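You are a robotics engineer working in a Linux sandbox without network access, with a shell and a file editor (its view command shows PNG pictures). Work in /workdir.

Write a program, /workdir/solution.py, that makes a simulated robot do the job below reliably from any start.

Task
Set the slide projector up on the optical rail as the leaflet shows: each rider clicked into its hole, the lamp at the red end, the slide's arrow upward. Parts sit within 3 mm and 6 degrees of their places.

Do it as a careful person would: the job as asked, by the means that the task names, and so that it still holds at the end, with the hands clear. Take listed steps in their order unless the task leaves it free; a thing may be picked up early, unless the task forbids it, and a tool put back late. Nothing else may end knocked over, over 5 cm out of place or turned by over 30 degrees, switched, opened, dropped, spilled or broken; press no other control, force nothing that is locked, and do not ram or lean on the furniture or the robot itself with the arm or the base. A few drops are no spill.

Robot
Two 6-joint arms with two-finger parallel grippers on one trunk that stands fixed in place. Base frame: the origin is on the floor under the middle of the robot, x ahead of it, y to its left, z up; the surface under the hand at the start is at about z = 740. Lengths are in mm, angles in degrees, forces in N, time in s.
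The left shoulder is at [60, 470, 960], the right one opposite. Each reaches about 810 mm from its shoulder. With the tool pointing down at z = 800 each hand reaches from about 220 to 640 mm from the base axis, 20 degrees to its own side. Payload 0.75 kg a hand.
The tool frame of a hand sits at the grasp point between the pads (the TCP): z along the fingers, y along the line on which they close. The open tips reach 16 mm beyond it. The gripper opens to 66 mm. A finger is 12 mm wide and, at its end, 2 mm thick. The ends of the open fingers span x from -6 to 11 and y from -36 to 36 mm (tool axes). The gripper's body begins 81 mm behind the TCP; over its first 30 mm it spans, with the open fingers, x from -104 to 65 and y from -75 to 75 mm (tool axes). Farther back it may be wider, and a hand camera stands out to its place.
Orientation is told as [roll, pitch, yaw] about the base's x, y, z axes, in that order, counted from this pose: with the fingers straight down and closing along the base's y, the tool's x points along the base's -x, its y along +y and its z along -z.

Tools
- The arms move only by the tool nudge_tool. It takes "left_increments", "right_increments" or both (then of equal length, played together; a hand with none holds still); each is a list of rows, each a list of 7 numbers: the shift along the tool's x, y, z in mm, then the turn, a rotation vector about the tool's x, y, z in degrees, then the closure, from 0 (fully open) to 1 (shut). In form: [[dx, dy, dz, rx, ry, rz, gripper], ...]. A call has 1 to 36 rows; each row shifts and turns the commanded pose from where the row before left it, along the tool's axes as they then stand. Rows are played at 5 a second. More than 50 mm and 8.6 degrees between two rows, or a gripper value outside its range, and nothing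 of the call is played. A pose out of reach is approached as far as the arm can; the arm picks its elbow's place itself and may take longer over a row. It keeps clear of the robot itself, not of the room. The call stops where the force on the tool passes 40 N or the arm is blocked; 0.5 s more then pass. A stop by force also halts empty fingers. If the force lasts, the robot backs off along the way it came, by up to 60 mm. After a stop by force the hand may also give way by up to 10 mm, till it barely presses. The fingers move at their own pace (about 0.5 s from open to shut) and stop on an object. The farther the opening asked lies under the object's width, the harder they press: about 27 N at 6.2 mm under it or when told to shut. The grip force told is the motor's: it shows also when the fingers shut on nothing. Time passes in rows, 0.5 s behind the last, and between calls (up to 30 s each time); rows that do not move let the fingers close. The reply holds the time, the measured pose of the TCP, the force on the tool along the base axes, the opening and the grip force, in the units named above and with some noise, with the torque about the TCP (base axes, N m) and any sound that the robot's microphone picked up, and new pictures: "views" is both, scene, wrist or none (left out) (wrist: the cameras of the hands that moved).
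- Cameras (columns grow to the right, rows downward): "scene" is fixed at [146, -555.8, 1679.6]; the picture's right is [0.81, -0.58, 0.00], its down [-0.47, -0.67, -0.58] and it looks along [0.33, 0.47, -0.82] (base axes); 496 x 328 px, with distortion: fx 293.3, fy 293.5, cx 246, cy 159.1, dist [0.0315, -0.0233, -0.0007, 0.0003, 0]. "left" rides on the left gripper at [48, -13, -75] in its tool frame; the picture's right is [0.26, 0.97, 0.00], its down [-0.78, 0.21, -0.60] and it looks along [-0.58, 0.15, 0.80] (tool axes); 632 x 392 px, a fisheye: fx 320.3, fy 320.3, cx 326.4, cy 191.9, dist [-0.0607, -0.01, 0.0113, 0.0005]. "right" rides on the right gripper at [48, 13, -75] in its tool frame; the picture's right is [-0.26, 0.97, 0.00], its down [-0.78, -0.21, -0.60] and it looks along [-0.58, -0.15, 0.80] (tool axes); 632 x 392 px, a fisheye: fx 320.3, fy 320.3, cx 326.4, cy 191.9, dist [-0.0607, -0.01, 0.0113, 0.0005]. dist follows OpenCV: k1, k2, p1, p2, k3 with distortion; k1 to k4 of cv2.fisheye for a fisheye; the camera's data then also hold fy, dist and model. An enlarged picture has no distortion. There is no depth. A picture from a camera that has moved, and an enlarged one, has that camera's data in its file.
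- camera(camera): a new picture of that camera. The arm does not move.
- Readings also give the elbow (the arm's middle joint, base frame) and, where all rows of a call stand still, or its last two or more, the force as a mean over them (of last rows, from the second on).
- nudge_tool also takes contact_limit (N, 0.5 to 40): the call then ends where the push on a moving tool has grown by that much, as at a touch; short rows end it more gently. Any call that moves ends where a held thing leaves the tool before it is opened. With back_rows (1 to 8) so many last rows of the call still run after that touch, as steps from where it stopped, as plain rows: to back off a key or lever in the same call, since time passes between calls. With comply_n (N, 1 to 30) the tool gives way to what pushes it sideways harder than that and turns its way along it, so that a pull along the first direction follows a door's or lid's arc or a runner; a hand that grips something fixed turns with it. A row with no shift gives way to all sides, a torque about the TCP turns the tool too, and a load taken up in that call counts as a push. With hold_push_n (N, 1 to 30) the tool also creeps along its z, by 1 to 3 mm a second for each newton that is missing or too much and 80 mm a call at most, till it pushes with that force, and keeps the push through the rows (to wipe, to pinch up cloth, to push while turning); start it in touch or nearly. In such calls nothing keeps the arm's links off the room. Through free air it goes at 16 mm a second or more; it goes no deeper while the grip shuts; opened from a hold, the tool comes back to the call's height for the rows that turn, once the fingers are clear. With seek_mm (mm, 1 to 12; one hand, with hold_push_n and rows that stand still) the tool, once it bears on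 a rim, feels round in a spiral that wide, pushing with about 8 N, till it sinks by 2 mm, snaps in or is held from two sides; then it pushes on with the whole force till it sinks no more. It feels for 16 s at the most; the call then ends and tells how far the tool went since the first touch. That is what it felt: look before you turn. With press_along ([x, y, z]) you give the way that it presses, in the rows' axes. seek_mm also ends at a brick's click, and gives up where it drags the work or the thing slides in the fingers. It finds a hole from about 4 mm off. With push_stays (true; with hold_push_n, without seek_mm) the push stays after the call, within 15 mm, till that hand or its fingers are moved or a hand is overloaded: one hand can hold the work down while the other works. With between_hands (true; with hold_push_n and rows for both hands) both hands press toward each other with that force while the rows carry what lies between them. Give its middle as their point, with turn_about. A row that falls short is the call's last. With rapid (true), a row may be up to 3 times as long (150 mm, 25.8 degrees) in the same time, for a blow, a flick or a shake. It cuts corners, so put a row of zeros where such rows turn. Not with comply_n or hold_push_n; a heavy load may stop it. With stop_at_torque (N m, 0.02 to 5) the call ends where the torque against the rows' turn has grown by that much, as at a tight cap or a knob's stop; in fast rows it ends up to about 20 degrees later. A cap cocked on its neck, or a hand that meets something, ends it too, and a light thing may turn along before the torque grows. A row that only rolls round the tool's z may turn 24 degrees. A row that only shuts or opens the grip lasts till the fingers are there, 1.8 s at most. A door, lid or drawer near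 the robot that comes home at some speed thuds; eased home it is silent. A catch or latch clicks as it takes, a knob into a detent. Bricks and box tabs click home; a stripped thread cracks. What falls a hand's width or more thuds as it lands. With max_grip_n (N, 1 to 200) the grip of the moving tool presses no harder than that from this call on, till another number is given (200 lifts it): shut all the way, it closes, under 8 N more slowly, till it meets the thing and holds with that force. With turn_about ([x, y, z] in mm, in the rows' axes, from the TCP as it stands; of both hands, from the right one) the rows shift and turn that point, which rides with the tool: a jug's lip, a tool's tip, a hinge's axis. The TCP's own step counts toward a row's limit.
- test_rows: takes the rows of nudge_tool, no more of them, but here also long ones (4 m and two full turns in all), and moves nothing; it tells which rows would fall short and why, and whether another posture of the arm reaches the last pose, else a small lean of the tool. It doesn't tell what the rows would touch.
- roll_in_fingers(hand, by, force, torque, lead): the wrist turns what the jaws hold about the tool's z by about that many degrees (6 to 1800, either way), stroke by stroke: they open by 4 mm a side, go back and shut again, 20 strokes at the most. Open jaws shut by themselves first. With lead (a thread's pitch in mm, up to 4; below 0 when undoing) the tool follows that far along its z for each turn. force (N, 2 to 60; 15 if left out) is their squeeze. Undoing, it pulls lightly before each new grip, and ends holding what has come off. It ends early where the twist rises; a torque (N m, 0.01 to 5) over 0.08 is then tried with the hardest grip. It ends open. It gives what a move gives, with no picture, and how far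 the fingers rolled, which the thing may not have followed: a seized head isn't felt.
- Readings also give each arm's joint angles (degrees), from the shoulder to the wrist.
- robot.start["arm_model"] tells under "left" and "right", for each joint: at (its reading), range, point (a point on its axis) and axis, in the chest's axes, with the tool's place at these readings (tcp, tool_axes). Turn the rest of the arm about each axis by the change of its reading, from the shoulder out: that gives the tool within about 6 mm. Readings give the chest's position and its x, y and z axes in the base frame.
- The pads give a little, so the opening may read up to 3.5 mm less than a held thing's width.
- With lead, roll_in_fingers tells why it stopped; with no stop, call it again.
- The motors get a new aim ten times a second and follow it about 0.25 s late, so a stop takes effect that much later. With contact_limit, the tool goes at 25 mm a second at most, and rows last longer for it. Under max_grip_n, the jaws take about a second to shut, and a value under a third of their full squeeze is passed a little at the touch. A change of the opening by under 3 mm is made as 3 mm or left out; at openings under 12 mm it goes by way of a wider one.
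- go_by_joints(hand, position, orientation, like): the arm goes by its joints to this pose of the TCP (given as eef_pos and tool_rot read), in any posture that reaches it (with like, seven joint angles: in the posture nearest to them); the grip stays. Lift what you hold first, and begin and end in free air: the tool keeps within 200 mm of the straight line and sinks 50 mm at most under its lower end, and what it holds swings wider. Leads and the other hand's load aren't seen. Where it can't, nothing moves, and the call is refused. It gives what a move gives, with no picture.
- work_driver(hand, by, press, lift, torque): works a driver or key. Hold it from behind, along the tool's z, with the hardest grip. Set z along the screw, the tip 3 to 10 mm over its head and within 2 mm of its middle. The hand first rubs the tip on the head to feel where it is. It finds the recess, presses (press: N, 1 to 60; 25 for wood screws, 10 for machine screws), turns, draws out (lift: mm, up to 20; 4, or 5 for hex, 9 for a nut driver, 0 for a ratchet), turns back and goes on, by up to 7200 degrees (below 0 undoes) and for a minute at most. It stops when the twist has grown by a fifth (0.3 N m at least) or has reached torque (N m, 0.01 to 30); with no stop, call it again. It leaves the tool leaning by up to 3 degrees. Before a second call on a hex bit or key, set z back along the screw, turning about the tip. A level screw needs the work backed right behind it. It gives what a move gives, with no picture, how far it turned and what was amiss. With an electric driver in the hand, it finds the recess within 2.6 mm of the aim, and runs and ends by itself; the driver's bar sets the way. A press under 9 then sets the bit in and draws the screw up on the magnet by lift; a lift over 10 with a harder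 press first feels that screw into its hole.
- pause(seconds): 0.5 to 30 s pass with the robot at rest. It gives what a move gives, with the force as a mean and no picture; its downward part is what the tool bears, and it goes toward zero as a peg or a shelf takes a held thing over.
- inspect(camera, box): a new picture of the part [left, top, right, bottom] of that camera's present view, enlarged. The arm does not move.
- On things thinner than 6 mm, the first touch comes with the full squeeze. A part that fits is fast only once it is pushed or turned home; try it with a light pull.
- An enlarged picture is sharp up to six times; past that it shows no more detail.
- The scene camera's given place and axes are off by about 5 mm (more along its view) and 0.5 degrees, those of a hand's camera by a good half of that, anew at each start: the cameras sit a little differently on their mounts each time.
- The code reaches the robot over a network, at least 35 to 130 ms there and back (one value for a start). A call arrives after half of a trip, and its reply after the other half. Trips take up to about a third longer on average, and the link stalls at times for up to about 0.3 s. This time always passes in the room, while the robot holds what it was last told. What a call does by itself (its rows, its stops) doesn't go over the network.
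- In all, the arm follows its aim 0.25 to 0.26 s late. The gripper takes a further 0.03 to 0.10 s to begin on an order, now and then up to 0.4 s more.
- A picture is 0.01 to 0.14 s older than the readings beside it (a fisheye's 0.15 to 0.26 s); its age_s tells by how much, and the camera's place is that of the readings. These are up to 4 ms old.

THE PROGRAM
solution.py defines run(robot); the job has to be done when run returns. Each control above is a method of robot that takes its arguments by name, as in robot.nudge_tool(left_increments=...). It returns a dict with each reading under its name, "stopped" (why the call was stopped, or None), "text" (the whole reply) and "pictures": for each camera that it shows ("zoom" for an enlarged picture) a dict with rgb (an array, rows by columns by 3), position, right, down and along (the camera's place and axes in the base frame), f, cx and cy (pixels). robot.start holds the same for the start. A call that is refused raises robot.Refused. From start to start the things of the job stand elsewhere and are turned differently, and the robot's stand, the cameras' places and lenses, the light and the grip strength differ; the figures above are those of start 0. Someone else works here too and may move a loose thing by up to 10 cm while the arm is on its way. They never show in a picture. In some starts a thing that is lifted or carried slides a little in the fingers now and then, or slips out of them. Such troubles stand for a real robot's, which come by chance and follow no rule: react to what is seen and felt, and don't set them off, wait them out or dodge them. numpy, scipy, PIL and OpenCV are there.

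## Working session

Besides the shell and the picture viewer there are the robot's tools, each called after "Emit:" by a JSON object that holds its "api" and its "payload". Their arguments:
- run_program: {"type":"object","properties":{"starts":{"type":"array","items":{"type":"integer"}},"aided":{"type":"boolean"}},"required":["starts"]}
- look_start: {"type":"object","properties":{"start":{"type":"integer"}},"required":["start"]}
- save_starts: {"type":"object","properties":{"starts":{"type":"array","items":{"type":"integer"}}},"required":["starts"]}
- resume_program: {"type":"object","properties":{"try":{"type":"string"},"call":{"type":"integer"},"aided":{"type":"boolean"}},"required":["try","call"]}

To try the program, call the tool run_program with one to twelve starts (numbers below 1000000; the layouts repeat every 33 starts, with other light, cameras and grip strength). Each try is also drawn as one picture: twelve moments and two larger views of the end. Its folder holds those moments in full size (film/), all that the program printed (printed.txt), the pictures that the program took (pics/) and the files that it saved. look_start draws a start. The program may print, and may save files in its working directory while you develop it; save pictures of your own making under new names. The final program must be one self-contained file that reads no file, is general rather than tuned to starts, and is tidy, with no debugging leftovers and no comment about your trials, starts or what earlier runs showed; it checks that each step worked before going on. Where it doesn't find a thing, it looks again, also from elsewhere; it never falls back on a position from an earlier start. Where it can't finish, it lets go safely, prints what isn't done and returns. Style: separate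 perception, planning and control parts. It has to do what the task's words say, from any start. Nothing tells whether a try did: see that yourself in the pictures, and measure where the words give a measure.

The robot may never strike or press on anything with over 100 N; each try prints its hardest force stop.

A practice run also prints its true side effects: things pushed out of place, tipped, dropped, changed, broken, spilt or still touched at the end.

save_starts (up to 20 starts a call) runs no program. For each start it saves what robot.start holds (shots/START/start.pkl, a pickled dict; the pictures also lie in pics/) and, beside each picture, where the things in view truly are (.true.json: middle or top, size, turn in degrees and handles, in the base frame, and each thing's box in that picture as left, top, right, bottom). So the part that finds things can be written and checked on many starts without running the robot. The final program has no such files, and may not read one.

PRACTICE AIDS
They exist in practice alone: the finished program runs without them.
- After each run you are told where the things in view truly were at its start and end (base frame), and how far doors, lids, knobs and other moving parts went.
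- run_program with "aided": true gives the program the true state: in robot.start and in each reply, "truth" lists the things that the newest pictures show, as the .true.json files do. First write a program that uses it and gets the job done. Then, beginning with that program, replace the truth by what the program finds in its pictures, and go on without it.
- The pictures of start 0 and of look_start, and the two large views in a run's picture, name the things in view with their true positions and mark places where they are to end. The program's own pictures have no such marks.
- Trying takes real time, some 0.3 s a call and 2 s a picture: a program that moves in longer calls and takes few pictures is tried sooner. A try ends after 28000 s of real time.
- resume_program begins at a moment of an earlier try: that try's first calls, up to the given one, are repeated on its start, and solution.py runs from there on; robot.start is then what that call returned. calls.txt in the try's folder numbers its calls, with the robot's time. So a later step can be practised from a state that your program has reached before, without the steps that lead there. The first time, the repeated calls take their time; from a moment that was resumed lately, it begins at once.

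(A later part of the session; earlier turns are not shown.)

```bash
cd /workdir; cat src/30*.py src/35*.py src/40*.py
```

```text
class Grid:
    """Square cells over the part of the table that the arms can get near."""

    LOW, HIGH = np.array([100.0, -860.0]), np.array([940.0, 860.0])

    def __init__(self, cell):
        self.cell = cell
        self.places = np.stack(np.meshgrid(*map(np.arange, self.LOW, self.HIGH, (cell, cell)), indexing="ij"), -1)
        self.size = np.array(self.places.shape[:2])

    def points(self, height):
        return np.dstack([self.places, np.full(self.size, height)])

    def at(self, image, points):
        spots = np.clip(np.rint((np.asarray(points)[..., :2] - self.LOW) / self.cell), 0, self.size - 1).astype(int)
        return image[spots[..., 0], spots[..., 1]]

    def paint(self, image, points, value):
        """Fills the convex outline of these points."""
        spots = (np.reshape(points, (-1, np.shape(points)[-1]))[:, :2] - self.LOW)[:, ::-1] / self.cell
        cv2.fillConvexPoly(image, cv2.convexHull(np.rint(16 * spots).astype(np.int32)), float(value), shift=4)
        return image

    def disc(self, radius):
        span = np.arange(-int(radius / self.cell), int(radius / self.cell) + 1) * self.cell
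        return (np.hypot(span, span[:, None]) <= radius).astype(np.uint8)


GROUND = Grid(4.0)


# Colours as log brightness, red over green and green over blue, counted from the table's: middle and tolerance.
COLOURS = {
    "table": ((-0.05, 0, 0), (0.35, 0.02, 0.03)),
    "wood": ((-0.1, 0.23, 0.33), (0.5, 0.1, 0.14)),
    "grey": ((-0.4, 0.05, 0), (0.5, 0.05, 0.08)),
    "black": ((-1.4, 0.05, 0), (0.7, 0.15, 0.2)),
    "white": ((0.25, 0.06, 0.045), (0.45, 0.04, 0.04)),
    "green": ((-0.9, -0.5, 0.17), (0.8, 0.35, 0.15)),
    "blue": ((-0.7, -0.25, -0.5), (0.5, 0.35, 0.3)),
    "yellow": ((-0.3, 0.27, 1.3), (0.7, 0.14, 0.65)),
    "orange": ((-0.4, 0.66, 0.85), (0.6, 0.22, 0.42)),
    "red": ((-0.6, 0.9, 0.1), (0.7, 0.5, 0.25)),
}


def likeness(colours, name):
    """Near 1 where the colours are of this name, near 0 elsewhere."""
    middle, tolerance = COLOURS[name]
    squares = np.square((colours - middle) / tolerance)
    return 1 / (1 + dot(squares, np.square(squares)))


def table_colour(views, height):
    """The commonest nearly grey colour on the table in front of the robot."""
    points = GROUND.points(height)[::4, ::4]
    points = points[(abs(points[..., 0] - 500) < 220) & (abs(points[..., 1]) < 620)]
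    samples = [view.sample(view.colours, apply(inverse(view.camera), points)) for view in views]
    colours = np.vstack([colours[seen & (abs(colours[:, 1:]).max(1) < 0.2) & (abs(colours[:, 0] - 5) < 0.45)]
                         for colours, seen in samples] + [views[0].eye.grey])
    near = length((colours[::len(colours) // 200 + 1, None] - colours) / [0.2, 0.025, 0.025]) < 1
    return np.median(colours[near[near.sum(1).argmax()]], axis=0)


def guess_rail(view, height):
    """Poses at which the picture shows two dark feet with a bright bar between them."""
    colours, seen = view.colours_at(GROUND.points(height + 12))
    evidence = np.where(seen, np.clip((-colours[..., 0] - 0.25) / 0.35, 0, 1), 0.25).astype(np.float32)
    span = np.arange(-44, 45) * GROUND.cell
    scores, yaws = [], np.arange(0, 180, 5)
    for yaw in yaws:
        x, y = np.moveaxis(abs(np.dstack(np.meshgrid(span, span, indexing="ij")) @ turn(EZ * yaw)[:2, :2]), -1, 0)
        feet = (abs(x - 120) < 16) & (y > 20) & (y < 60)
        around = (x < 165) & (y < 85) & ((abs(x - 120) > 28) | (y > 70) | (y < 10))
        scores.append(cv2.filter2D(evidence, -1, feet / feet.sum() - 1.5 * around / around.sum()))
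    best, guesses = np.max(scores, axis=0), []
    for _ in range(3):
        cell = np.unravel_index(best.argmax(), best.shape)
        guesses.append(pose(turn(EZ * yaws[np.argmax([score[cell] for score in scores])]), (*GROUND.places[cell], height)))
        best[length(GROUND.places - GROUND.places[cell]) < 40] = -1
    return guesses


def outlines(mask):
    """The outlines of a mask's patches, the largest first, as places on the table."""
    contours = cv2.findContours(mask.astype(np.uint8), cv2.RETR_EXTERNAL, cv2.CHAIN_APPROX_SIMPLE)[0]
    return [GROUND.LOW + GROUND.cell * contour[:, 0, ::-1] for contour in sorted(contours, key=cv2.contourArea)[::-1]]


def opened(mask, width):
    """The mask without the details that are narrower than this."""
    kernel = np.ones((int(width / GROUND.cell) | 1,) * 2, np.uint8)
    return cv2.morphologyEx(mask.astype(np.uint8), cv2.MORPH_OPEN, kernel)


def depth_in(mask):
    return GROUND.cell * cv2.distanceTransform(mask.astype(np.uint8), cv2.DIST_L2, 5)


def clear_of(boxes):
    """How far each cell lies from these boxes, seen from above."""
    free = np.ones(GROUND.size, np.uint8)
    for box in boxes:
        GROUND.paint(free, box, 0)
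    return depth_in(free)


class Ground:
    """The table top as overviews show it: where it ends, its boards, and the large things that stand on it."""

    BOARD = 9.0

    def __init__(self, views, table):
        self.table = table
        points, layers = GROUND.points(table + 4), []
        for view in views:
            colours, seen = view.colours_at(points)
            steep = unit(view.camera[:3, 3] - points)[..., 2] > 0.5
            layers.append(np.ma.array(colours, mask=np.dstack([~(seen & steep)] * 3), dtype=np.float32))
        colours = np.ma.median(np.ma.stack(layers), axis=0).filled(-9)
        bare = opened(likeness(colours, "table") > 0.5, 12)
        self.top = GROUND.paint(np.zeros_like(bare), np.vstack(outlines(opened(bare, 50))), 1) > 0
        wood = (likeness(colours, "wood") > 0.5) & self.top
        self.boards = np.zeros_like(bare)
        for outline in outlines(opened(wood, 12)):
            box = cv2.minAreaRect(outline.astype(np.float32))
            if min(box[1]) > 80:
                GROUND.paint(self.boards, cv2.boxPoints(box), 1)
        self.plain = (bare | wood) & self.top & (abs(colours[..., 0]) < 0.3)
        behind_edge = np.maximum.accumulate(self.top, axis=0) | ~self.top.any(0)
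        self.strange = opened(behind_edge & (bare + self.boards == 0), 85)
        self.heights = (table + self.BOARD * self.boards).astype(np.float32)
PLAUSIBLE, LIKELY, CERTAIN = 0.48, 0.62, 0.74


def propose(views, kind, ground, taken, near=None):
    """Places that show a patch of the part's colour and size, the likeliest first."""
    clear = ground.top & (ground.strange == 0)
    boxes = np.vstack([apply(frame, shape.corners) for shape, frame in taken])
    free, backdrop = clear_of(boxes) > 10, np.where(depth_in(clear) > 6, 1, 0.15)
    width = kind.shape.radius / 3.2 / GROUND.cell
    heights, scores = ground.table + np.array([15, 12 + 0.55 * kind.shape.high[:, 2].max()]), []
    for height in heights:
        points, votes, weights = GROUND.points(height), 0, 0.05
        for view in views:
            colours, seen = view.colours_at(points)
            eye = view.camera[:3, 3]
            seen &= clear_of(eye + (boxes - eye) * (eye[2] - height) / np.maximum(eye[2] - boxes[..., 2:], 40)) > 8
            rays = unit(eye - points)
            telling = GROUND.at(backdrop, points - rays * (height - ground.table) / rays[..., 2:])
            weight = seen * rays[..., 2] ** 4 * np.sqrt(telling)
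            votes += weight * np.sqrt(telling) * likeness(colours, kind.colour) * (1 - likeness(colours, "table"))
            weights += weight
        evidence = votes / weights * free
        scores.append(cv2.GaussianBlur(evidence, (0, 0), width) - 1.2 * cv2.GaussianBlur(evidence, (0, 0), 3 * width))
    best = np.max(scores, axis=0) * free * (depth_in(~clear) < 50)
    if near is not None:
        best *= 2 / (1 + (length(GROUND.places - near[:2]) / 115) ** 6)
    elif kind.fixture:
        best *= 1 + 1.5 * (depth_in(ground.boards == 0) < 20)
    while best.max() > 0.02:
        cell = np.unravel_index(best.argmax(), best.shape)
        yield np.array([*GROUND.places[cell], heights[np.argmax([score[cell] for score in scores])]])
        best[length(GROUND.places - GROUND.places[cell]) < 1.1 * kind.shape.radius] = 0


def lay(shape, rotation, place, floor):
    """The pose of a shape that is turned so, with its middle over the place, resting on the floor."""
    frame = pose(rotation, np.r_[place[:2], 0] - rotation @ shape.middle)
    return shift(z=floor - apply(frame, shape.corners)[..., 2].min()) @ frame


def face_down(side):
    """A rotation that turns this side of a part downward."""
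    return turn(180 * EX) if side[2] > 0.5 else swing(side, -EZ)


def fixtures(kind, frame):
    """The wooden socket or stand that a part is in, if it stands upright on a board."""
    upright = max((frame @ twin for twin in kind.twins), key=lambda twin: twin[2, 2])
    return [(kind.fixture, upright)] * bool(kind.fixture and upright[2, 2] > 0.98 and upright[2, 3] < Calibration.TABLE + 20)


def colour_share(view, kind, frame, others=()):
    """How much of the part's surface in view has the colour that it should have."""
    points, names = kind.shape.skin
    points = apply(frame, points[names == kind.colour])
    colours, seen = view.colours_at(points)
    for shape, shape_frame in [(kind.shape, frame), *others]:
        back = inverse(shape_frame)
        seen &= ~shape.hides(apply(back, view.camera[:3, 3]), apply(back, points))
    return likeness(colours[seen], kind.colour).sum() / (seen.sum() + 1)


def belief(view, kind, fit, others=()):
    """How well edges and colour bear out a fit, from 0 to 1."""
    return fit.support * fit.count / (fit.count + 5) * min(1, 0.4 + 2.5 * colour_share(view, kind, fit.frame, others))


def arrow_up(view, frame):
    """The slide's pose, turned by quarters so that its z axis follows the arrow."""
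    def brightness(turned):
        face = np.sign(apply(inverse(turned), view.camera[:3, 3])[0])
        marks = [(face, y, z) for y, z in ((-4.5, 29), (4.5, 29), (0, 33), (0, 19))]
        return view.colours_at(apply(turned, marks))[0][:, 0].mean()

    return min((frame @ quarter for quarter in QUARTERS), key=brightness)


def recognise(view, kind, place, floor, others=()):
    """Finds a part that lies near this place in any attitude. Gives the belief in it and its pose."""
    shape, camera = kind.shape, view.camera
    back, distance = inverse(camera), length(place - camera[:3, 3])
    small = view.shrunk(1.3 * distance)
    tries = [lay(shape, turn(EZ * yaw) @ face_down(side), place, floor)
             for side in (-EZ, EZ, -EX, EY, EX, -EY)[:6 if len(kind.twins) == 1 else 4] for yaw in range(0, 360, 10)]
    nods = [np.zeros(3), 5 * EZ, -5 * EZ] + [turn(EZ * way) @ (11 * EX) for way in range(0, 360, 60)]
    for reach, keep in ((0.6 * shape.radius + 10, 16), (6, 8), (6, 6)):
        found = []
        for _, tried, slide in search_shape(small, shape, back @ tries, np.degrees(reach / distance), keep=4 * keep):
            frame, ray = camera @ tried, camera[:3, :3] @ slide @ apply(tried, shape.middle)
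            middle = camera[:3, 3] + ray * (apply(frame, shape.middle)[2] - camera[2, 3]) / ray[2]
            if all(length(turn_of(inverse(rival) @ frame @ twin)) > 7 for rival, _ in found for twin in kind.twins):
                found.append((frame, middle))
        tries = [lay(shape, turn(nod) @ frame[:3, :3], middle, floor) for frame, middle in found[:keep] for nod in nods]
    fits = []
    for frame in tries[::len(nods)]:
        frame, wobble = max((frame @ twin for twin in kind.twins), key=lambda twin: twin[2, 2]), 8
        if fixtures(kind, frame):
            frame, wobble = lay(shape, swing(frame[:3, 2], EZ) @ frame[:3, :3], apply(frame, shape.middle), floor), 2
        hiding = [(other, back @ other_frame) for other, other_frame in [*others, *fixtures(kind, frame)]]
        fit = fit_shape([view], shape, back @ frame, [8, 8, 8, wobble, wobble, 8], hiding, reach=5)
        fit.frame = camera @ fit.frame
        fits.append((belief(view, kind, fit, others), fit.frame))
    return max(fits, key=lambda entry: entry[0])


def is_possible(shape, frame, floor, others):
    """Whether a shape at this pose keeps out of the floor and of other things."""
    skin = apply(frame, shape.skin[0][::3])
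    return skin[:, 2].min() > floor - 9 and all((other.distance(apply(inverse(other_frame), skin)) < -3).mean() < 0.06
                                                for other, other_frame in others)


def find_rail(view, shape, guesses, wobble):
    """The best fit of the rail, bare or with parts on it, near these poses.

    The camera may be turned by wobble degrees.
    """
    fits = []
    for guess in guesses:
        spread = np.diag(np.square([8, 8, 1, 0.1, 0.1, 3])) + spread_at(
            inverse(view.camera) @ guess, wobble * np.array([1.5, 1.5, 4, 1, 1, 1]))
        fits.append(view.match(shape, guess, spread))
    return max(fits, key=lambda fit: fit.support * fit.count / (fit.count + 30)
               + 0.3 * colour_share(view, RAIL, fit.frame, [(shape, fit.frame)]))


def shows_rail(view, shape, fit):
    """Whether the rail's own edges bear out a fit of the rail with parts on it."""
    if shape is RAIL_SHAPE:
        return fit.support > LIKELY and fit.count > 90
    bare = view.match(RAIL_SHAPE, fit.frame, [1, 1, 1, 0.4, 0.4, 0.4], [(shape, fit.frame)])
    return fit.support > 0.42 and bare.support > LIKELY and bare.count > 60
# =============================================================================
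# The scene: what is known about the parts, and where the leaflet wants them
# =============================================================================

class Part:
    """One part. It is lost, loose, held, or in a seat: turned there by its twist, and short of the bottom by its gap."""

    def __init__(self, kind):
        self.kind = kind
        self.frame, self.lost, self.sought = None, True, False
        self.seat, self.twist, self.gap = None, None, 0.0
        self.clicked, self.presses = False, 0
        self.setbacks = Counter()

    @property
    def is_home(self):
        return self.clicked or (self.gap < 2 and (self.kind is not RIDER or self.presses > 2))

    @property
    def middle(self):
        return apply(self.frame, self.kind.shape.middle)

    @property
    def corners(self):
        return apply(self.frame, self.kind.shape.corners).reshape(-1, 3)

    @property
    def stands(self):
        return fixtures(self.kind, self.frame)


class Seat:
    """The place of one part on the rail; base is the seat of the part that carries it."""

    def __init__(self, kind, station, offset, base=None):
        self.kind, self.base = kind, base
        self.frame = offset if base is None else base.frame @ offset
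        self.name = f"{kind.name} at station {station + 1}"

    def accepts(self, kind, twist):
        return (kind is self.kind and (kind is not SLIDE or twist[2, 2] > 0.5)
                and any(np.allclose(twist, twin, atol=1e-6) for twin in kind.twins))


def leaflet():
    """All seats, in the order of the leaflet's steps; stations count from the red end."""
    riders = [Seat(RIDER, i, shift(x, 0, 22)) for i, x in enumerate(HOLES)]
    stems = [Seat(kind, i, shift(z=18), riders[i]) for i, kind in enumerate((LAMP, HOLDER, HOLDER, HOLDER, SCREEN))]
    mounts = [Seat(kind, i, shift(21 if stems[i].kind is LAMP else 0, 0, 42), stems[i])
              for i, kind in enumerate((FILTER, CONDENSER, SLIDE, OBJECTIVE))]
    return riders + stems + mounts


class Scene:
    def __init__(self):
        self.seats = leaflet()
        self.parts = [Part(seat.kind) for seat in self.seats]
        self.rail = Part(RAIL)
        self.empty_stands = []
        self.ground = None

    def occupant(self, seat):
        return next((part for part in self.parts if part.seat is seat), None)

    def is_filled(self, seat):
        part = self.occupant(seat)
        return part is not None and seat.accepts(part.kind, part.twist)

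    def is_done(self, seat):
        return self.is_filled(seat) and self.occupant(seat).is_home

    def is_ready(self, seat):
        return seat.base is None or self.is_done(seat.base)

    def loose(self):
        return [part for part in self.parts if not part.lost and part.seat is None]

    def place_rail(self, frame):
        self.rail.frame, self.rail.lost = pose(turn(EZ * heading(frame[:3, 0])), (*frame[:2, 3], self.ground.table)), False
        for part in self.parts:
            if part.seat:
                self.settle(part)

    def settle(self, part):
        part.frame = shift(z=0 if part.is_home else part.gap) @ self.rail.frame @ part.seat.frame @ part.twist

    def solids(self, without=None):
        """Shapes and poses of everything that is known to stand on the table, but for one part."""
        parts = [part for part in [self.rail, *self.parts] if not part.lost and part is not without]
        return [solid for part in parts for solid in [(part.kind.shape, part.frame), *part.stands]] + self.empty_stands

    def neighbours(self, place, without=None):
        return [(shape, frame) for shape, frame in self.solids(without)
                if length(apply(frame, shape.middle) - place) < shape.radius + 90]

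    def host(self, seat):
        return self.rail if seat.base is None else self.occupant(seat.base)

    def assembly(self, origin, parts=None):
        """The rail with all that is on it, or only some of these, as one shape counted from a pose on the rail."""
        parts = parts or [self.rail, *(part for part in self.parts if part.seat)]
        return Shape.joined([(part.kind.shape, inverse(self.rail.frame @ origin) @ part.frame) for part in parts])

    def openings(self, part):
        """The free seats that the part fits into, with each twist that fits."""
        quarters = [spin(z=angle) for angle in (0, 90, 180, 270)]
        twists = {RIDER.entry: HALF_TURNS, HOLDER.entry: quarters, SLIDE.entry: SLIDE.twins}[part.kind.entry]
        return [(seat, twist) for seat in self.seats for twist in twists
                if seat.kind.entry == part.kind.entry and self.is_ready(seat) and self.occupant(seat) in (None, part)]

    def floors(self, place):
        """The heights on which a part at this place may rest."""
        floor = GROUND.at(self.ground.heights, place)
        if (abs(apply(inverse(self.rail.frame), place)[:2]) < (185, 40)).all():
            return [floor, floor + 28, floor + 56]
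        return [floor]

    def lost_part(self, kind, place):
        """The lost part of this kind that was last nearest to a place."""
        return min((part for part in self.parts if part.lost and part.kind is kind),
                   key=lambda part: 1e3 if part.frame is None else length(part.middle - place))

    def put(self, part, frame):
        """Notes where a part was seen, and whether that is in a seat."""
        part.frame, part.lost, part.seat = frame, False, None
        for seat, twist in self.openings(part):
            home = self.rail.frame @ seat.frame @ twist
            miss = part.middle - apply(home, part.kind.shape.middle)
            if length(miss[:2]) < 5 and -7 < miss[2] < part.kind.entry - 5 and length(step_between(home, frame)[3:]) < 8:
                part.seat, part.twist, part.gap = seat, twist, miss[2]
                self.settle(part)

    def lose(self, part):
        """Notes that a part, with all that it carried, is not where it was."""
        for other in self.parts:
            if part.seat and other.seat and other.seat.base is part.seat:
                self.lose(other)
        part.lost, part.seat, part.sought, part.clicked = True, None, False, False
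```

```bash
cd /workdir; cat src/50*.py src/55*.py
```

```text
# =============================================================================
# Planning: grasps, routes, stops on the way, and the rail's place
# =============================================================================

FINE = Grid(2.0)
STAND_OFF = 45.0
HOVER = 15.0


class Obstacles:
    """Height maps of the scene, grown by several margins."""

    MARGINS = ((2, 0.3), (6, 2), (12, 5), (18, 12), (26, 20))
    TRUNK = np.select([length(abs(FINE.places) - (60, 470)) < 105, FINE.places[..., 0] < 178], [935, 832]).astype("f4")

    def __init__(self, scene, without=None):
        ground = scene.ground
        heights = np.maximum(GROUND.at(ground.heights, FINE.places), self.TRUNK)
        boxes = [box for shape, frame in scene.solids(without) for box in apply(frame, shape.corners)]
        for box in sorted(boxes, key=lambda box: box[:, 2].max()):
            FINE.paint(heights, box, box[:, 2].max())
        self.layers = np.dstack([cv2.dilate(heights, FINE.disc(radius)) + rise for radius, rise in self.MARGINS])
        self.unknown = ground.table + np.minimum(1.5 * depth_in(ground.strange), 260)
        self.table = ground.table

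    def cost(self, frames, opening):
        """For each tool pose: 0 in the clear, more near things, infinite where the gripper would touch them."""
        skin = gripper_skin(opening)
        tiers = 2 * (skin[:, 2:] < -15) + np.arange(3)
        costs = []
        for batch in np.array_split(frames, len(frames) // 2000 + 1):
            points = skin @ batch[:, :3, :3].swapaxes(1, 2) + batch[:, None, :3, 3]
            tops = np.take_along_axis(FINE.at(self.layers, points), tiers[None], 2)
            depths = (tops - points[..., 2:]).max(1)
            doubt = np.maximum((GROUND.at(self.unknown, points) - points[..., 2]).max(1), 0) / 20
            costs.append(np.where(depths[:, 0] > 0, np.inf, np.clip(depths[:, 1:] / 4, 0, 1) @ [1.2, 0.4] + doubt))
        return np.concatenate(costs)

    def lift(self, points):
        """How far these points must rise to pass safely over everything."""
        tops = np.maximum(FINE.at(self.layers, points)[:, -1], GROUND.at(self.unknown, points))
        return max((np.maximum(tops + 12, self.table + 62) - points[:, 2]).max(), 0)


def nearest_arm(arms, place):
    return min(arms, key=lambda arm: length(place[:2] - arm.links.shoulder[:2]))


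def route(arm, obstacles, end, skin):
    """Tool poses that lead to the end pose, with these points of the tool above all obstacles."""
    links = arm.links
    first, last = links.solve(arm.pose), links.solve(end)
    frames = links.forward(np.linspace(first, last, 2 + int((abs(last - first) / [3, 4, 5, 7, 7, 7]).max())))
    heights = np.array([frame[2, 3] + obstacles.lift(apply(frame, skin)) for frame in frames])
    frames[:, 2, 3] = np.minimum(np.maximum.accumulate(heights), np.maximum.accumulate(heights[::-1])[::-1])
    return [*links.pulled_in(frames), end]


def viewpoint(arm, obstacles, target, bearing, tilt, distance):
    """A tool pose from which the camera sees the target, about from this side and at this slant."""
    mount, outward = arm.eye.mount[:3, 3], heading(target - arm.links.shoulder)
    frames, costs = [], []
    for way, slant, aside in itertools.product(range(-90, 91, 15), range(-10, 41, 10), (15, 25, 35, 45)):
        rotation = turn(EZ * (outward + way)) @ turn(-EY * slant) @ DOWN
        ray = turn(unit(np.cross(mount, EZ)) * aside) @ EZ
        frames.append(pose(rotation, target - rotation @ (mount + distance * ray)))
        costs.append(((way - bearing) / 25) ** 2 + ((slant - tilt) / 12) ** 2 + ((aside - 22) / 18) ** 2
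                     + max(slant + aside - 60, 0) + max(target[2] + 150 - frames[-1][2, 3], 0))
    frames = np.array(frames)
    costs += np.minimum(arm.links.strain(frames) + (3 * obstacles.cost(frames, FULL_OPENING) if obstacles else 0), 1e3)
    return arm.links.pulled_in(frames[costs.argmin()])


def tool_pose(across, along, point, contact):
    """The pose of a tool that closes across and points along these directions, with its contact at the point."""
    return pose(np.column_stack([np.cross(across, along), across, along]), point) @ shift(*-np.array(contact))


@cache
def grasps(shape, pinch):
    """The tool poses (part's frame) at which only the pads touch the part."""
    tips = finger_skin([0], opening_for(pinch.width) - 4, 4, 1.5)
    skin = np.vstack([finger_skin(range(0, 64, 4), opening, 7, 1.5) for opening in (pinch.width + 1, opening_for(pinch.width))]
                     + [tips - EZ * back for back in range(-1, 60, 4)])
    frames = [tool_pose(across, turn(pinch.axis * angle) @ np.roll(pinch.axis, 1), pinch.point, PAD)
              for across in (pinch.axis, -pinch.axis) for angle in np.arange(0, 360, 7.5)]
    return [frame for frame in frames if shape.distance(apply(frame, skin)).min() > 0]


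class Hold:
    """A way to hold or press a part: the arm, the pinch, and the tool's pose in the part's frame."""

    def __init__(self, part, arm, pinch, grasp):
        self.part, self.arm, self.pinch, self.grasp, self.width = part, arm, pinch, grasp, pinch.width

    @property
    def cost(self):
        return self.pinch.cost + self.part.setbacks[self.arm, self.pinch]


class Stop:
    """A pose at which a part can be let go: on the table, or twisted so in a seat."""

    def __init__(self, frame, seat=None, twist=None):
        self.frame, self.seat, self.twist = frame, seat, twist


def holds_of(part, arms):
    return [Hold(part, arm, pinch, grasp) for arm in arms for pinch in part.kind.pinches
            for grasp in grasps(part.kind.shape, pinch)]


def hold_costs(holds, frames, obstacles):
    """For each pose of the part and each hold, how hard it is to take or leave the part there."""
    columns = []
    for (arm, pinch), group in itertools.groupby(holds, key=lambda hold: (hold.arm, hold.pinch)):
        group = list(group)
        tools = np.array(frames)[:, None] @ np.array([hold.grasp for hold in group])
        slant = angle_between(tools[..., :3, 2], -EZ)
        costs = np.where(slant < 95, (slant / 50) ** 4 + (tools[..., 2, 0] + 0.25) ** 2, np.inf)
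        opening = opening_for(pinch.width)
        for term in (lambda frames: arm.links.strain(frames) / 2,
                     lambda frames: arm.links.strain(shift(z=group[0].part.kind.entry + 15) @ frames) / 2,
                     lambda frames: np.maximum(obstacles.cost(frames, opening), obstacles.cost(frames, pinch.width - 2)),
                     lambda frames: obstacles.cost(frames @ shift(z=-0.6 * STAND_OFF), opening) / 3):
            live = costs < 15
            costs[live] += term(tools[live])
            costs[~live] = np.inf
        columns.append(costs)
    return np.hstack(columns)


def stop_costs(holds, stops, obstacles):
    """The hold costs at these stops; at a seat, the hand's camera also has to see the seat under the hovering part."""
    costs = hold_costs(holds, [stop.frame for stop in stops], obstacles)
    backs = np.linalg.inv([hold.grasp @ hold.arm.eye.mount for hold in holds])
    for row, stop in zip(costs, stops):
        if stop.seat:
            mouth = (inverse(stop.twist) @ shift(z=-HOVER - 10))[:, 3]
            margin = holds[0].arm.eye.lens.project(backs[:, :3] @ mouth)[:, 1]
            row += np.where(margin < 5, np.inf, np.maximum(40 - margin, 0) / 20)
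    return costs


def seat_stops(scene, part):
    return [Stop(scene.rail.frame @ seat.frame @ twist, seat, twist) for seat, twist in scene.openings(part)]


def table_stops(scene, part, arms, keep_clear=None):
    """Poses at which the part can lie on free, level spots within easy reach."""
    ground, shape = scene.ground, part.kind.shape
    free = ground.top & (ground.strange == 0) & (ground.plain | (ground.boards == 0))
    free &= clear_of(box for other, frame in scene.solids(part) for box in apply(frame, other.corners)) > 0
    if keep_clear is not None:
        free &= ~keep_clear
    room = np.minimum(depth_in(free), 10 + depth_in(ground.boards) + depth_in(ground.boards == 0))
    cramp = np.maximum(shape.radius + 30 - room, 0) + np.where(room < 0.8 * shape.radius + 8, np.inf, 0)
    cramp += np.maximum(110 - depth_in(ground.top), 0)
    stretches = [abs(length(GROUND.places - arm.links.shoulder[:2]) - 470) / 5 for arm in arms]
    stops = []
    for stretch in 2 * [np.maximum(*stretches), *stretches]:
        cell = np.unravel_index((cramp + stretch).argmin(), GROUND.size)
        if np.isfinite(cramp[cell]):
            stops += [Stop(lay(shape, turn(EZ * yaw) @ face_down(side), GROUND.places[cell], ground.heights[cell]))
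                      for side in part.kind.sides for yaw in range(0, 360, 30)]
            cramp[length(GROUND.places - GROUND.places[cell]) < 70] = np.inf
    return stops


class Leg:
    """One carry of a part, and the cost of the whole way that it begins."""

    def __init__(self, cost, hold, stop):
        self.cost, self.hold, self.stop = cost, hold, stop


def plan_carry(scene, part, arms, goals, held=None):
    """The first leg of the cheapest way to one of the goals, by stops at which the grasp is changed."""
    if not goals:
        return Leg(np.inf, held, None)
    obstacles, holds = Obstacles(scene, part), holds_of(part, arms)
    hold_prices = np.array([hold.cost for hold in holds])
    first_holds = [held] if held else holds
    taking = np.zeros(1) if held else hold_prices + hold_costs(holds, [part.frame], obstacles)[0]
    stops, costs = goals, stop_costs(holds, goals, obstacles)
    to_go = np.array([length(turn_of(inverse(part.frame) @ goal.frame)) / 180 for goal in goals])
    to_go *= 1.5 if part.kind.fixture else 0.2

    def best_leg():
        leaving = stop_costs(first_holds, stops, obstacles) if held else costs
        totals = taking + leaving + to_go[:, None]
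        row, column = np.unravel_index(totals.argmin(), totals.shape)
        return Leg(totals[row, column], first_holds[column], stops[row])

    leg = best_leg()
    if leg.cost > taking.min() + (costs + hold_prices + to_go[:, None]).min() + 2.5:
        halts = table_stops(scene, part, arms) + ([] if part.kind is RIDER else seat_stops(scene, part))
        stops, costs = goals + halts, np.vstack([costs, stop_costs(holds, halts, obstacles)])
        to_go = np.r_[to_go, np.full(len(halts), np.inf)]
        prices = np.array([4 if stop.seat else 2.5 for stop in stops])
        for _ in range(4):
            to_go = np.minimum(to_go, prices + (costs + hold_prices + (costs + to_go[:, None]).min(0)).min(1))
        leg = best_leg()
    return leg


def plan_press(scene, part, arms):
    """The easiest way to set the fingertips on the crown of a part that is in its seat."""
    crown, holds = part.kind.crown, []
    for arm, across, slant in itertools.product(arms, (crown.axis, -crown.axis), (-22, -11, 0, 11, 22)):
        stance = tool_pose(across, turn(across * slant) @ -EZ, crown.point, FINGERTIP + np.sign(slant) * 4.8 * EX)
        holds.append(Hold(part, arm, crown, inverse(part.twist) @ stance))
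    costs = hold_costs(holds, [part.frame], Obstacles(scene, part))[0]
    return holds[np.argmin(np.minimum(costs, 20) + [min(hold.arm.links.strain(part.frame @ hold.grasp), 50) for hold in holds])]


def next_probe(misses):
    """Where to aim next in a seat's mouth, given the spots at which the part did not go in (nan: says nothing)."""
    spots = np.stack(np.meshgrid(*2 * [np.linspace(-4, 4, 33)]), -1)
    odds = np.exp(-0.5 * (length(spots) / 1.3) ** 2)
    for miss in misses:
        odds *= 1 - 0.85 / (1 + (np.nanmax(abs(spots - miss), axis=-1) / 1.2) ** 6)
    return spots.reshape(-1, 2)[cv2.GaussianBlur(odds, (0, 0), 3.5).argmax()]
def rail_points(places, points):
    """Where points of the rail lie on the table, for rail places given as x, y and yaw."""
    turned = np.exp(1j * np.radians(places[..., 2:])) * (np.array(points)[:, :2] @ [1, 1j])
    return places[..., None, :2] + np.stack([turned.real, turned.imag], -1)


class RailPlanner:
    """Finds a place for the rail at which both arms reach their seats, and the moves that take it there."""

    FEET = [(x, y) for x in (-136, -104, 104, 136) for y in (-60, 60)]
    ENDS = [(x, y) for x in (-165, 165) for y in (-15, 15)]
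    OUTLINE = FEET + ENDS + [(x, y) for x in (-120, -60, 0, 60, 120) for y in (-22, 22)]

    def __init__(self, scene, arms):
        self.scene, self.arms, ground = scene, arms, scene.ground
        self.start = np.array([*scene.rail.frame[:2, 3], heading(scene.rail.frame[:3, 0])])
        self.floor, self.air = (depth_in(mask) - depth_in(~mask) for mask in (
            ground.top & (ground.boards + ground.strange == 0), ground.strange == 0))
        self.gaps = {part: clear_of([part.corners]) for part in scene.loose() if length(part.middle[:2] - self.start[:2]) < 380}

    def frame(self, place):
        return pose(turn(EZ * place[2]), (*place[:2], self.scene.ground.table))

    def squeeze(self, places, margin=22):
        rooms = (GROUND.at(room, rail_points(places, points)).min(-1)
                 for room, points in ((self.floor, self.FEET), (self.air, self.ENDS)))
        return sum((np.maximum(margin - room, 0) / 8) ** 2 for room in rooms)

    def in_the_way(self, places):
        """For each loose part nearby, whether it is in the way of the rail at each place."""
        outline = rail_points(places, self.OUTLINE)
        return {part: GROUND.at(gap, outline).min(-1) < 14 for part, gap in self.gaps.items()}

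    def stretch(self, places):
        """How far the arms have to stretch to bring each part to its seat."""
        cost, parts = 0, self.scene.loose()
        for seat in self.scene.seats:
            if not self.scene.is_done(seat):
                arms = {nearest_arm(self.arms, part.middle) for part in parts if part.kind is seat.kind} or self.arms
                spots = rail_points(places, [seat.frame[:3, 3]])
                reach = np.min([length(spots[..., 0, :] - arm.links.shoulder[:2]) for arm in arms], axis=0)
                cost = cost + (np.maximum(reach - 500, 0) / 100) ** 2
        return cost + (np.maximum(100 - GROUND.at(depth_in(self.scene.ground.top), rail_points(places, self.ENDS)), 0)
                       .max(-1) / 25) ** 2

    def berth(self):
        """The best place for the rail, or None where a move would not pay."""
        places = np.stack(np.meshgrid(np.arange(340, 560, 8), np.arange(-200, 201, 8), np.arange(0, 360, 10)), -1)
        places = places[self.squeeze(places) < 0.1]
        costs = self.stretch(places) + 0.3 * sum(self.in_the_way(places).values())
        costs += abs(wrap(places[:, 2] - self.start[2])) / 90
        if len(places) == 0 or self.stretch(self.start) + 20 * self.squeeze(self.start, -4) < costs.min() + 4:
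            return None
        return places[costs.argmin()].astype(float)

    def next_move(self):
        """The hold, the rail's poses and the parts to clear for the next move; None if it stays."""
        berth = self.berth()
        if berth is None:
            return None
        middle = (self.start[:2] + berth[:2]) / 2
        spots = [self.start[:2], berth[:2]]
        for lure in (middle, *(arm.links.shoulder[:2] for arm in self.arms)):
            appeal = np.minimum(np.minimum(self.floor + 16, self.air), 182) - length(GROUND.places - lure) / 5
            spots.append(GROUND.places[np.unravel_index(
                np.where(length(GROUND.places - middle) < 150, appeal, -np.inf).argmax(), GROUND.size)])
        yaws = [self.start[2], *(berth[2] + np.arange(0, 360, 30))]
        nodes = np.array([(*spot, yaw) for spot in spots for yaw in yaws])
        steps = nodes - nodes[:, None]
        steps[..., 2] = wrap(steps[..., 2])
        paths = nodes[:, None, None] + steps[:, :, None] * np.linspace(0.1, 1, 10)[:, None]
        blockers = {part: hits.any(-1) for part, hits in self.in_the_way(paths).items()}
        links = 3 + self.squeeze(paths).sum(-1) / 2 + length(steps) / 200 + np.where(abs(steps[..., 2]) > 125, np.inf, 0)
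        links += sum(hits * (1.5 if part.kind is RIDER else 12) for part, hits in blockers.items())

        rail, frames = self.scene.rail, np.array([self.frame(node) for node in nodes])
        holds = [hold for hold in holds_of(rail, self.arms) if hold.grasp[2, 2] < -0.75]
        costs = hold_costs(holds, frames, Obstacles(self.scene, rail)) + [hold.cost / 2 for hold in holds]
        rolls = np.array([hold.arm.links.solve(frames @ hold.grasp)[:, 5] for hold in holds]).T
        pairs = np.where(abs(rolls - rolls[:, None]) < 175, costs + costs[:, None], np.inf)
        links += pairs.min(2)
        to_go = np.where((nodes == berth).all(1), 0, np.inf)
        for _ in range(3):
            to_go = np.minimum(to_go, (links + to_go).min(1))
        end = (links[0] + to_go).argmin()
        if not links[0, end] + to_go[end] < 200:
            return None
        count = int(length(steps[0, end] / [12, 12, 5])) + 2
        return (holds[pairs[0, end].argmin()],
                [self.frame(self.start + share * steps[0, end]) for share in np.linspace(0, 1, count)],
                [part for part, hits in blockers.items() if hits[0, end]])
```

```bash
cd /workdir; cat src/60*.py src/70*.py
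```

```text
# =============================================================================
# Control: moving the arms
# =============================================================================

class Trouble(Exception):
    """A step did not work out."""


class Link:
    """The line to the robot. Keeps the latest readings."""

    def __init__(self, robot):
        self.robot = robot
        self.readings = robot.start

    def call(self, tool, **arguments):
        try:
            reply = getattr(self.robot, tool)(**arguments)
        except self.robot.Refused as refusal:
            raise Trouble(f"{tool} was refused: {refusal}") from refusal
        if "left_eef_pos" in reply:
            self.readings = reply
        return reply


class Arm:
    """One arm. Poses are true ones: the readings, corrected by the joints' calibrated offsets."""

    STIFFNESS = np.array([1.5, 4.5, 4.5, 0.85, 2.0, 0.3])

    def __init__(self, link, name):
        self.link, self.name = link, name
        start = link.robot.start
        self.links = Kinematics(start["arm_model"][name], np.array(start["chest position"]))
        self.side = np.sign(self.links.shoulder[1])
        self.offsets = np.zeros(6)
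        self.aim = self.joints
        self.closure = 0.0
        self.clicks = 0
        self.sag = np.zeros(6)
        self.slack = np.array([0.1, 0.8, 0.42])
        self.eye = Eye(self)

    def reading(self, key):
        return self.link.readings[f"{self.name}_{key}"]

    @property
    def read_pose(self):
        rotation = Rotation.from_euler("xyz", self.reading("tool_rot"), degrees=True).as_matrix()
        return pose(rotation @ DOWN, self.reading("eef_pos"))

    @property
    def joints(self):
        return self.links.solve(self.read_pose)

    @property
    def pose(self):
        return self.links.forward(self.joints + self.offsets)

    @property
    def opening(self):
        return self.reading("grip_width")

    def joints_for(self, frame):
        return self.links.solve(frame) - self.offsets

    def usual_sag(self, joints):
        """By how much the aim has to differ from these joint angles to bear the arm's own weight."""
        reach = length(self.links.wrist(self.links.forward(joints))[:2])
        return np.array([0, 0.6 - reach / 278, -0.4, 0, 0, 0])

    def rows_through(self, aims, pace):
        """Rows that take the aim through these joint angles, by at most pace mm a row."""
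        rows = []
        for aim in aims:
            for count in itertools.count(max(1, int(np.ceil(abs(aim - self.aim).max() / 12)))):
                frames = self.links.forward(np.linspace(self.aim, aim, count + 1))
                steps = np.array([step_between(a, b) for a, b in zip(frames, frames[1:])])
                if length(steps[:, :3]).max() <= pace and length(steps[:, 3:]).max() <= min(8.4, 1 + pace / 4):
                    break
            rows += [[*step, self.closure] for step in steps.tolist()]
            self.aim = np.array(aim)
        return rows

    def play(self, rows, rest=0):
        rows = rows + [[0.0] * 6 + [self.closure]] * rest
        for first in range(0, len(rows), 36):
            reply = self.link.call("nudge_tool", **{f"{self.name}_increments": rows[first:first + 36]})
            self.clicks += "snap" in reply["text"] or "click" in reply["text"]
            if reply["stopped"]:
                self.forget_aim()
                raise Trouble(f"the {self.name} arm was stopped: {reply['stopped']}")
            if "out of reach" in reply["text"]:
                self.anchor()
                raise Trouble(f"the {self.name} arm fell short of its aim")

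    def set_fingers(self, opening):
        closure = float(np.clip(1 - opening / FULL_OPENING, 0, 1))
        if closure != self.closure:
            self.closure = closure
            self.play([], rest=2)

    def forget_aim(self):
        """For when the robot has changed the commanded pose by itself."""
        self.aim = self.joints
        self.sag = np.zeros(6)

    def anchor(self):
        """Orders the very pose that the arm is read at, so that its aim is known."""
        self.forget_aim()
        self.link.call("go_by_joints", hand=self.name, position=self.reading("eef_pos"),
                       orientation=self.reading("tool_rot"), like=self.reading("joint angles"))

    def travel(self, frames, pace=45.0, rest=0):
        """Moves through these poses, straight in joint space, each big joint led by its slack."""
        stations, aims = [self.joints] + [self.joints_for(frame) for frame in frames], []
        for start, end in zip(stations, stations[1:]):
            lead = np.r_[np.clip((end - start)[:3] / 0.3, -1, 1) * self.slack, 0, 0, 0]
            aims += [joints + self.usual_sag(joints) + lead for joints in ([end] if aims else [start, end])]
        self.sag = self.usual_sag(stations[-1])
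        self.play(self.rows_through(aims, pace), rest)
        self.note_lag(stations[-2])

    def inch(self, point, target, weights=(1, 1, 0.3), rest=0):
        """One short shift that takes a point of the tool to the target.

        The three big joints stick till their aim leads them by their slack, while the wrist follows at once.
        """
        joints = self.joints
        lead = (self.aim - joints - self.sag)[:3]
        to_aims = np.linalg.pinv(self.links.jacobian(self.aim))[:, :3]
        to_point = self.links.jacobian(joints + self.offsets, point)[:3] * np.array(weights)[:, None]
        wanted = (target - apply(self.pose, point)) * weights

        def attempt(ways):
            response = (to_point * [*abs(ways), 1, 1, 1]) @ to_aims
            missing = wanted + to_point[:, :3] @ (abs(ways) * (ways * self.slack - lead))
            move = np.linalg.solve(response.T @ response + 1e-3 * np.eye(3), response.T @ missing)
            change = to_aims @ move
            swallowed = np.clip(lead + change[:3], -self.slack, self.slack) - lead
            change[:3] -= swallowed
            doubt = 0.15 * to_point[:, :3] * swallowed * (abs(change[:3]) > 1e-6)
            return np.sum((to_point @ change - wanted) ** 2) + np.sum(doubt ** 2) + 1e-3 * move @ move, move

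        move = min((attempt(np.array(ways)) for ways in itertools.product((-1, 0, 1), repeat=3)), key=lambda a: a[0])[1]
        aimed = self.links.forward(self.aim)
        count = int(length(move) // 14) + 1
        self.aim = self.links.solve(shift(*move) @ aimed)
        self.play([[*(move @ aimed[:3, :3] / count).tolist(), 0.0, 0.0, 0.0, self.closure]] * count, rest)
        self.note_lag(joints, lead)

    def note_lag(self, joints_before, lead_before=None):
        """Works out where in its slack each big joint stands, and learns the slack when a joint turns round."""
        gap, moved = (self.aim - self.joints)[:3], (self.joints - joints_before)[:3]
        ways = np.sign(moved) * (abs(moved) > [0.06, 0.1, 0.15])
        lead = gap - self.sag[:3]
        if lead_before is not None:
            surplus = np.where(ways != 0, ways * lead - self.slack, np.maximum(abs(lead) - self.slack, 0))
            self.slack = np.clip(self.slack + 0.15 * np.clip(surplus, -0.4, 0.4) * (lead * lead_before < 0), 0.03, 1.3)
        self.sag[:3] = gap - np.where(ways != 0, ways * self.slack, np.clip(lead, -self.slack, self.slack))

    def lean(self, force, point):
        """Pushes straight down with a point of the tool, by aiming the soft joints past where they stand."""
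        joints = self.joints
        give = -force * np.degrees(self.links.jacobian(joints + self.offsets, point)[2]) / 1000 / self.STIFFNESS
        self.sag = self.usual_sag(joints)
        self.play(self.rows_through([joints + self.sag + share * give for share in (0.8, 1)], 8))
class Mover:
    """Takes one arm at a time across the table, with the other one parked."""

    PARK = [12, -5, 92, 0, 108, 0]

    def __init__(self, arms, scene):
        self.arms, self.scene = arms, scene
        self.away = list(arms)
        self.hold = None

    def move(self, arm, frame, opening=FULL_OPENING):
        """Moves an arm to a pose. Empty fingers take the opening while they are high above everything."""
        for other in [other for other in self.away if other is not arm]:
            self.park(other)
        self.away = [arm]
        self.fly(arm, frame, opening)

    def park(self, arm):
        self.fly(arm, arm.links.forward(self.PARK), FULL_OPENING)
        self.away = [other for other in self.away if other is not arm]

    def fly(self, arm, frame, opening):
        if self.scene.ground is None:
            frames = [frame]
        elif self.hold and self.hold.arm is arm:
            load = apply(inverse(self.hold.grasp), self.hold.part.kind.shape.corners)
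            frames = route(arm, Obstacles(self.scene, self.hold.part), frame, np.vstack([gripper_skin(arm.opening), *load]))
        else:
            frames = route(arm, Obstacles(self.scene), frame, np.vstack([gripper_skin(arm.opening), gripper_skin(opening)]))
            if abs(arm.opening - opening) > 2:
                arm.travel(frames[:-1])
                arm.set_fingers(opening)
                frames = frames[-1:]
        arm.travel(frames, rest=1)


class Scout:
    """Moves the hand cameras about to find things."""

    LOOKOUTS = ((10, -22), (10, 3), (30, 0), (30, -22), (50, -15), (50, 5))
    OTHER_LOOKOUTS = ((18, 15), (18, -10), (40, -10), (40, 15), (58, -5))
    SIDES = ((25, 15), (-35, 20), (70, 5))

    def __init__(self, mover):
        self.mover, self.arms, self.scene = mover, mover.arms, mover.scene
        self.calibration = Calibration(self.arms)

    def look_round(self, arm, lookouts):
        views = []
        for swivel, tilt in lookouts:
            self.mover.move(arm, arm.links.forward([swivel, -5, 92, 0, 93 - tilt, 0]))
            views.append(arm.eye.glance())
        return views

    def go_to_see(self, arm, target, bearing, tilt, distance):
        obstacles = self.scene.ground and Obstacles(self.scene, self.mover.hold and self.mover.hold.part)
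        self.mover.move(arm, viewpoint(arm, obstacles, target, bearing, tilt, distance))

    def spot_rail(self, views, shape=RAIL_SHAPE):
        """The first of these overviews that shows the rail and its red end, with the fit."""
        for view in views:
            for guess in guess_rail(view, self.calibration.table):
                fit = find_rail(view, shape, [guess @ half for half in HALF_TURNS], 2.5)
                if is_rail(fit) and (any(part.seat for part in self.scene.parts)
                                     or colour_share(view, RAIL, fit.frame) > 0.08):
                    return view, fit
        return None

    def calibrate(self, arm, views, landmark=None):
        """Finds the arm's joint offsets from the rail, seen from several sides. Adds these views to the others."""
        sighting = self.spot_rail(views[::-1]) or self.spot_rail(self.look_round(arm, self.OTHER_LOOKOUTS)[::-1])
        if sighting is None:
            raise Trouble("the rail was not found")
        view, fit = sighting
        calibration, landmark = self.calibration, landmark or Landmark(fit.frame, 0)
        calibration.add(view, landmark, fit)
        for bearing, tilt in ((60, 30), (0, 10), (-60, 30)):
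            self.go_to_see(arm, landmark.frame(calibration.table)[:3, 3] + 17 * EZ, bearing, tilt, 300)
            views.append(arm.eye.glance())
            fit = find_rail(views[-1], RAIL_SHAPE, [landmark.frame(calibration.table)], 2)
            if is_rail(fit):
                calibration.add(views[-1], landmark, fit)
        return landmark

    def survey(self):
        views, landmark = [], None
        for arm in self.arms:
            own = self.look_round(arm, self.LOOKOUTS)
            arm.eye.grey = table_colour(own, self.calibration.table)
            landmark = self.calibrate(arm, own, landmark)
            views += own
        self.scene.ground = Ground(views, self.calibration.table)
        self.scene.place_rail(landmark.frame(self.calibration.table))
        self.find_lost(views, 3)

    def examine(self, kind, place, guess=None):
        """Looks closely at a place, from several sides unless one look is plain. Notes a lost part that is there."""
        arm, scene = nearest_arm(self.arms, place), self.scene
        proof = 0
        for bearing, tilt in self.SIDES:
            self.go_to_see(arm, place, bearing, tilt, 270)
            view, others = arm.eye.study(place, kind.shape.radius + 35), scene.neighbours(place)
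            found = [recognise(view, kind, place, floor, others) for floor in scene.floors(place)]
            if guess is not None:
                fit = view.match(kind.shape, guess, [6, 6, 6, 6, 6, 6], others)
                found.append((belief(view, kind, fit, others) + proof, fit.frame))
            score, guess = max(((score * is_possible(kind.shape, frame, scene.ground.table, others), frame)
                                for score, frame in found), key=lambda entry: entry[0])
            place = apply(guess, kind.shape.middle)
            if score < 0.45 or any(length(part.middle - place) < 15 for part in scene.parts if not part.lost):
                return
            if score > CONVINCING + 0.16:
                scene.put(scene.lost_part(kind, place), arrow_up(view, guess) if kind is SLIDE else guess)
                return
            proof = 0.12 * (score > CONVINCING + 0.04)

    def find_lost(self, views, spare, near=None):
        """Examines the likeliest places for the lost parts, a few more of them than parts are lost."""
        scene, tried = self.scene, []
        for _ in range(1 + spare):
            leads = []
            for kind, count in Counter(part.kind for part in scene.parts if part.lost).items():
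                places = (place for place in propose(views, kind, scene.ground, scene.solids(), near)
                          if all(other is not kind or length(spot[:2] - place[:2]) > 25 for other, spot in tried))
                leads += [(kind, place) for place in itertools.islice(places, count)]
            tried += leads
            side = next(iter(self.mover.away), self.arms[0]).side
            for kind, place in sorted(leads, key=lambda lead: -side * lead[1][1]):
                self.examine(kind, place)

    def search_for(self, part):
        """Looks for a lost part: where it was last, round about there, and then all over the table."""
        if part.frame is not None:
            place, views = part.middle, []
            arm = nearest_arm(self.arms, place)
            self.examine(part.kind, place, part.frame)
            for bearing in (-40, 40) if part.lost else ():
                self.go_to_see(arm, np.r_[place[:2], self.scene.ground.table + 20], bearing, 0, 380)
                views.append(arm.eye.glance())
            if views:
                self.find_lost(views, 2, place)
        if part.lost:
            self.find_lost([view for arm in self.arms for view in self.look_round(arm, self.OTHER_LOOKOUTS)], 4)
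        part.sought = True

    def relocate_rail(self):
        """Measures the rail's place anew, looking farther afield if it is not where it should be."""
        scene, hold = self.scene, self.mover.hold
        arm, shape = hold.arm if hold else nearest_arm(self.arms, scene.rail.middle), scene.assembly(spin())
        for bearing in (0, 50, -50):
            self.go_to_see(arm, scene.rail.middle, bearing, 5, 360)
            view = arm.eye.glance()
            fit = find_rail(view, shape, [scene.rail.frame @ spin(z=yaw) for yaw in (-8, 0, 8)], 1.5)
            sighting = (view, fit) if is_rail(fit) else self.spot_rail([view], shape)
            if sighting:
                return scene.place_rail(sighting[1].frame)
        raise Trouble("the rail was not found")
```

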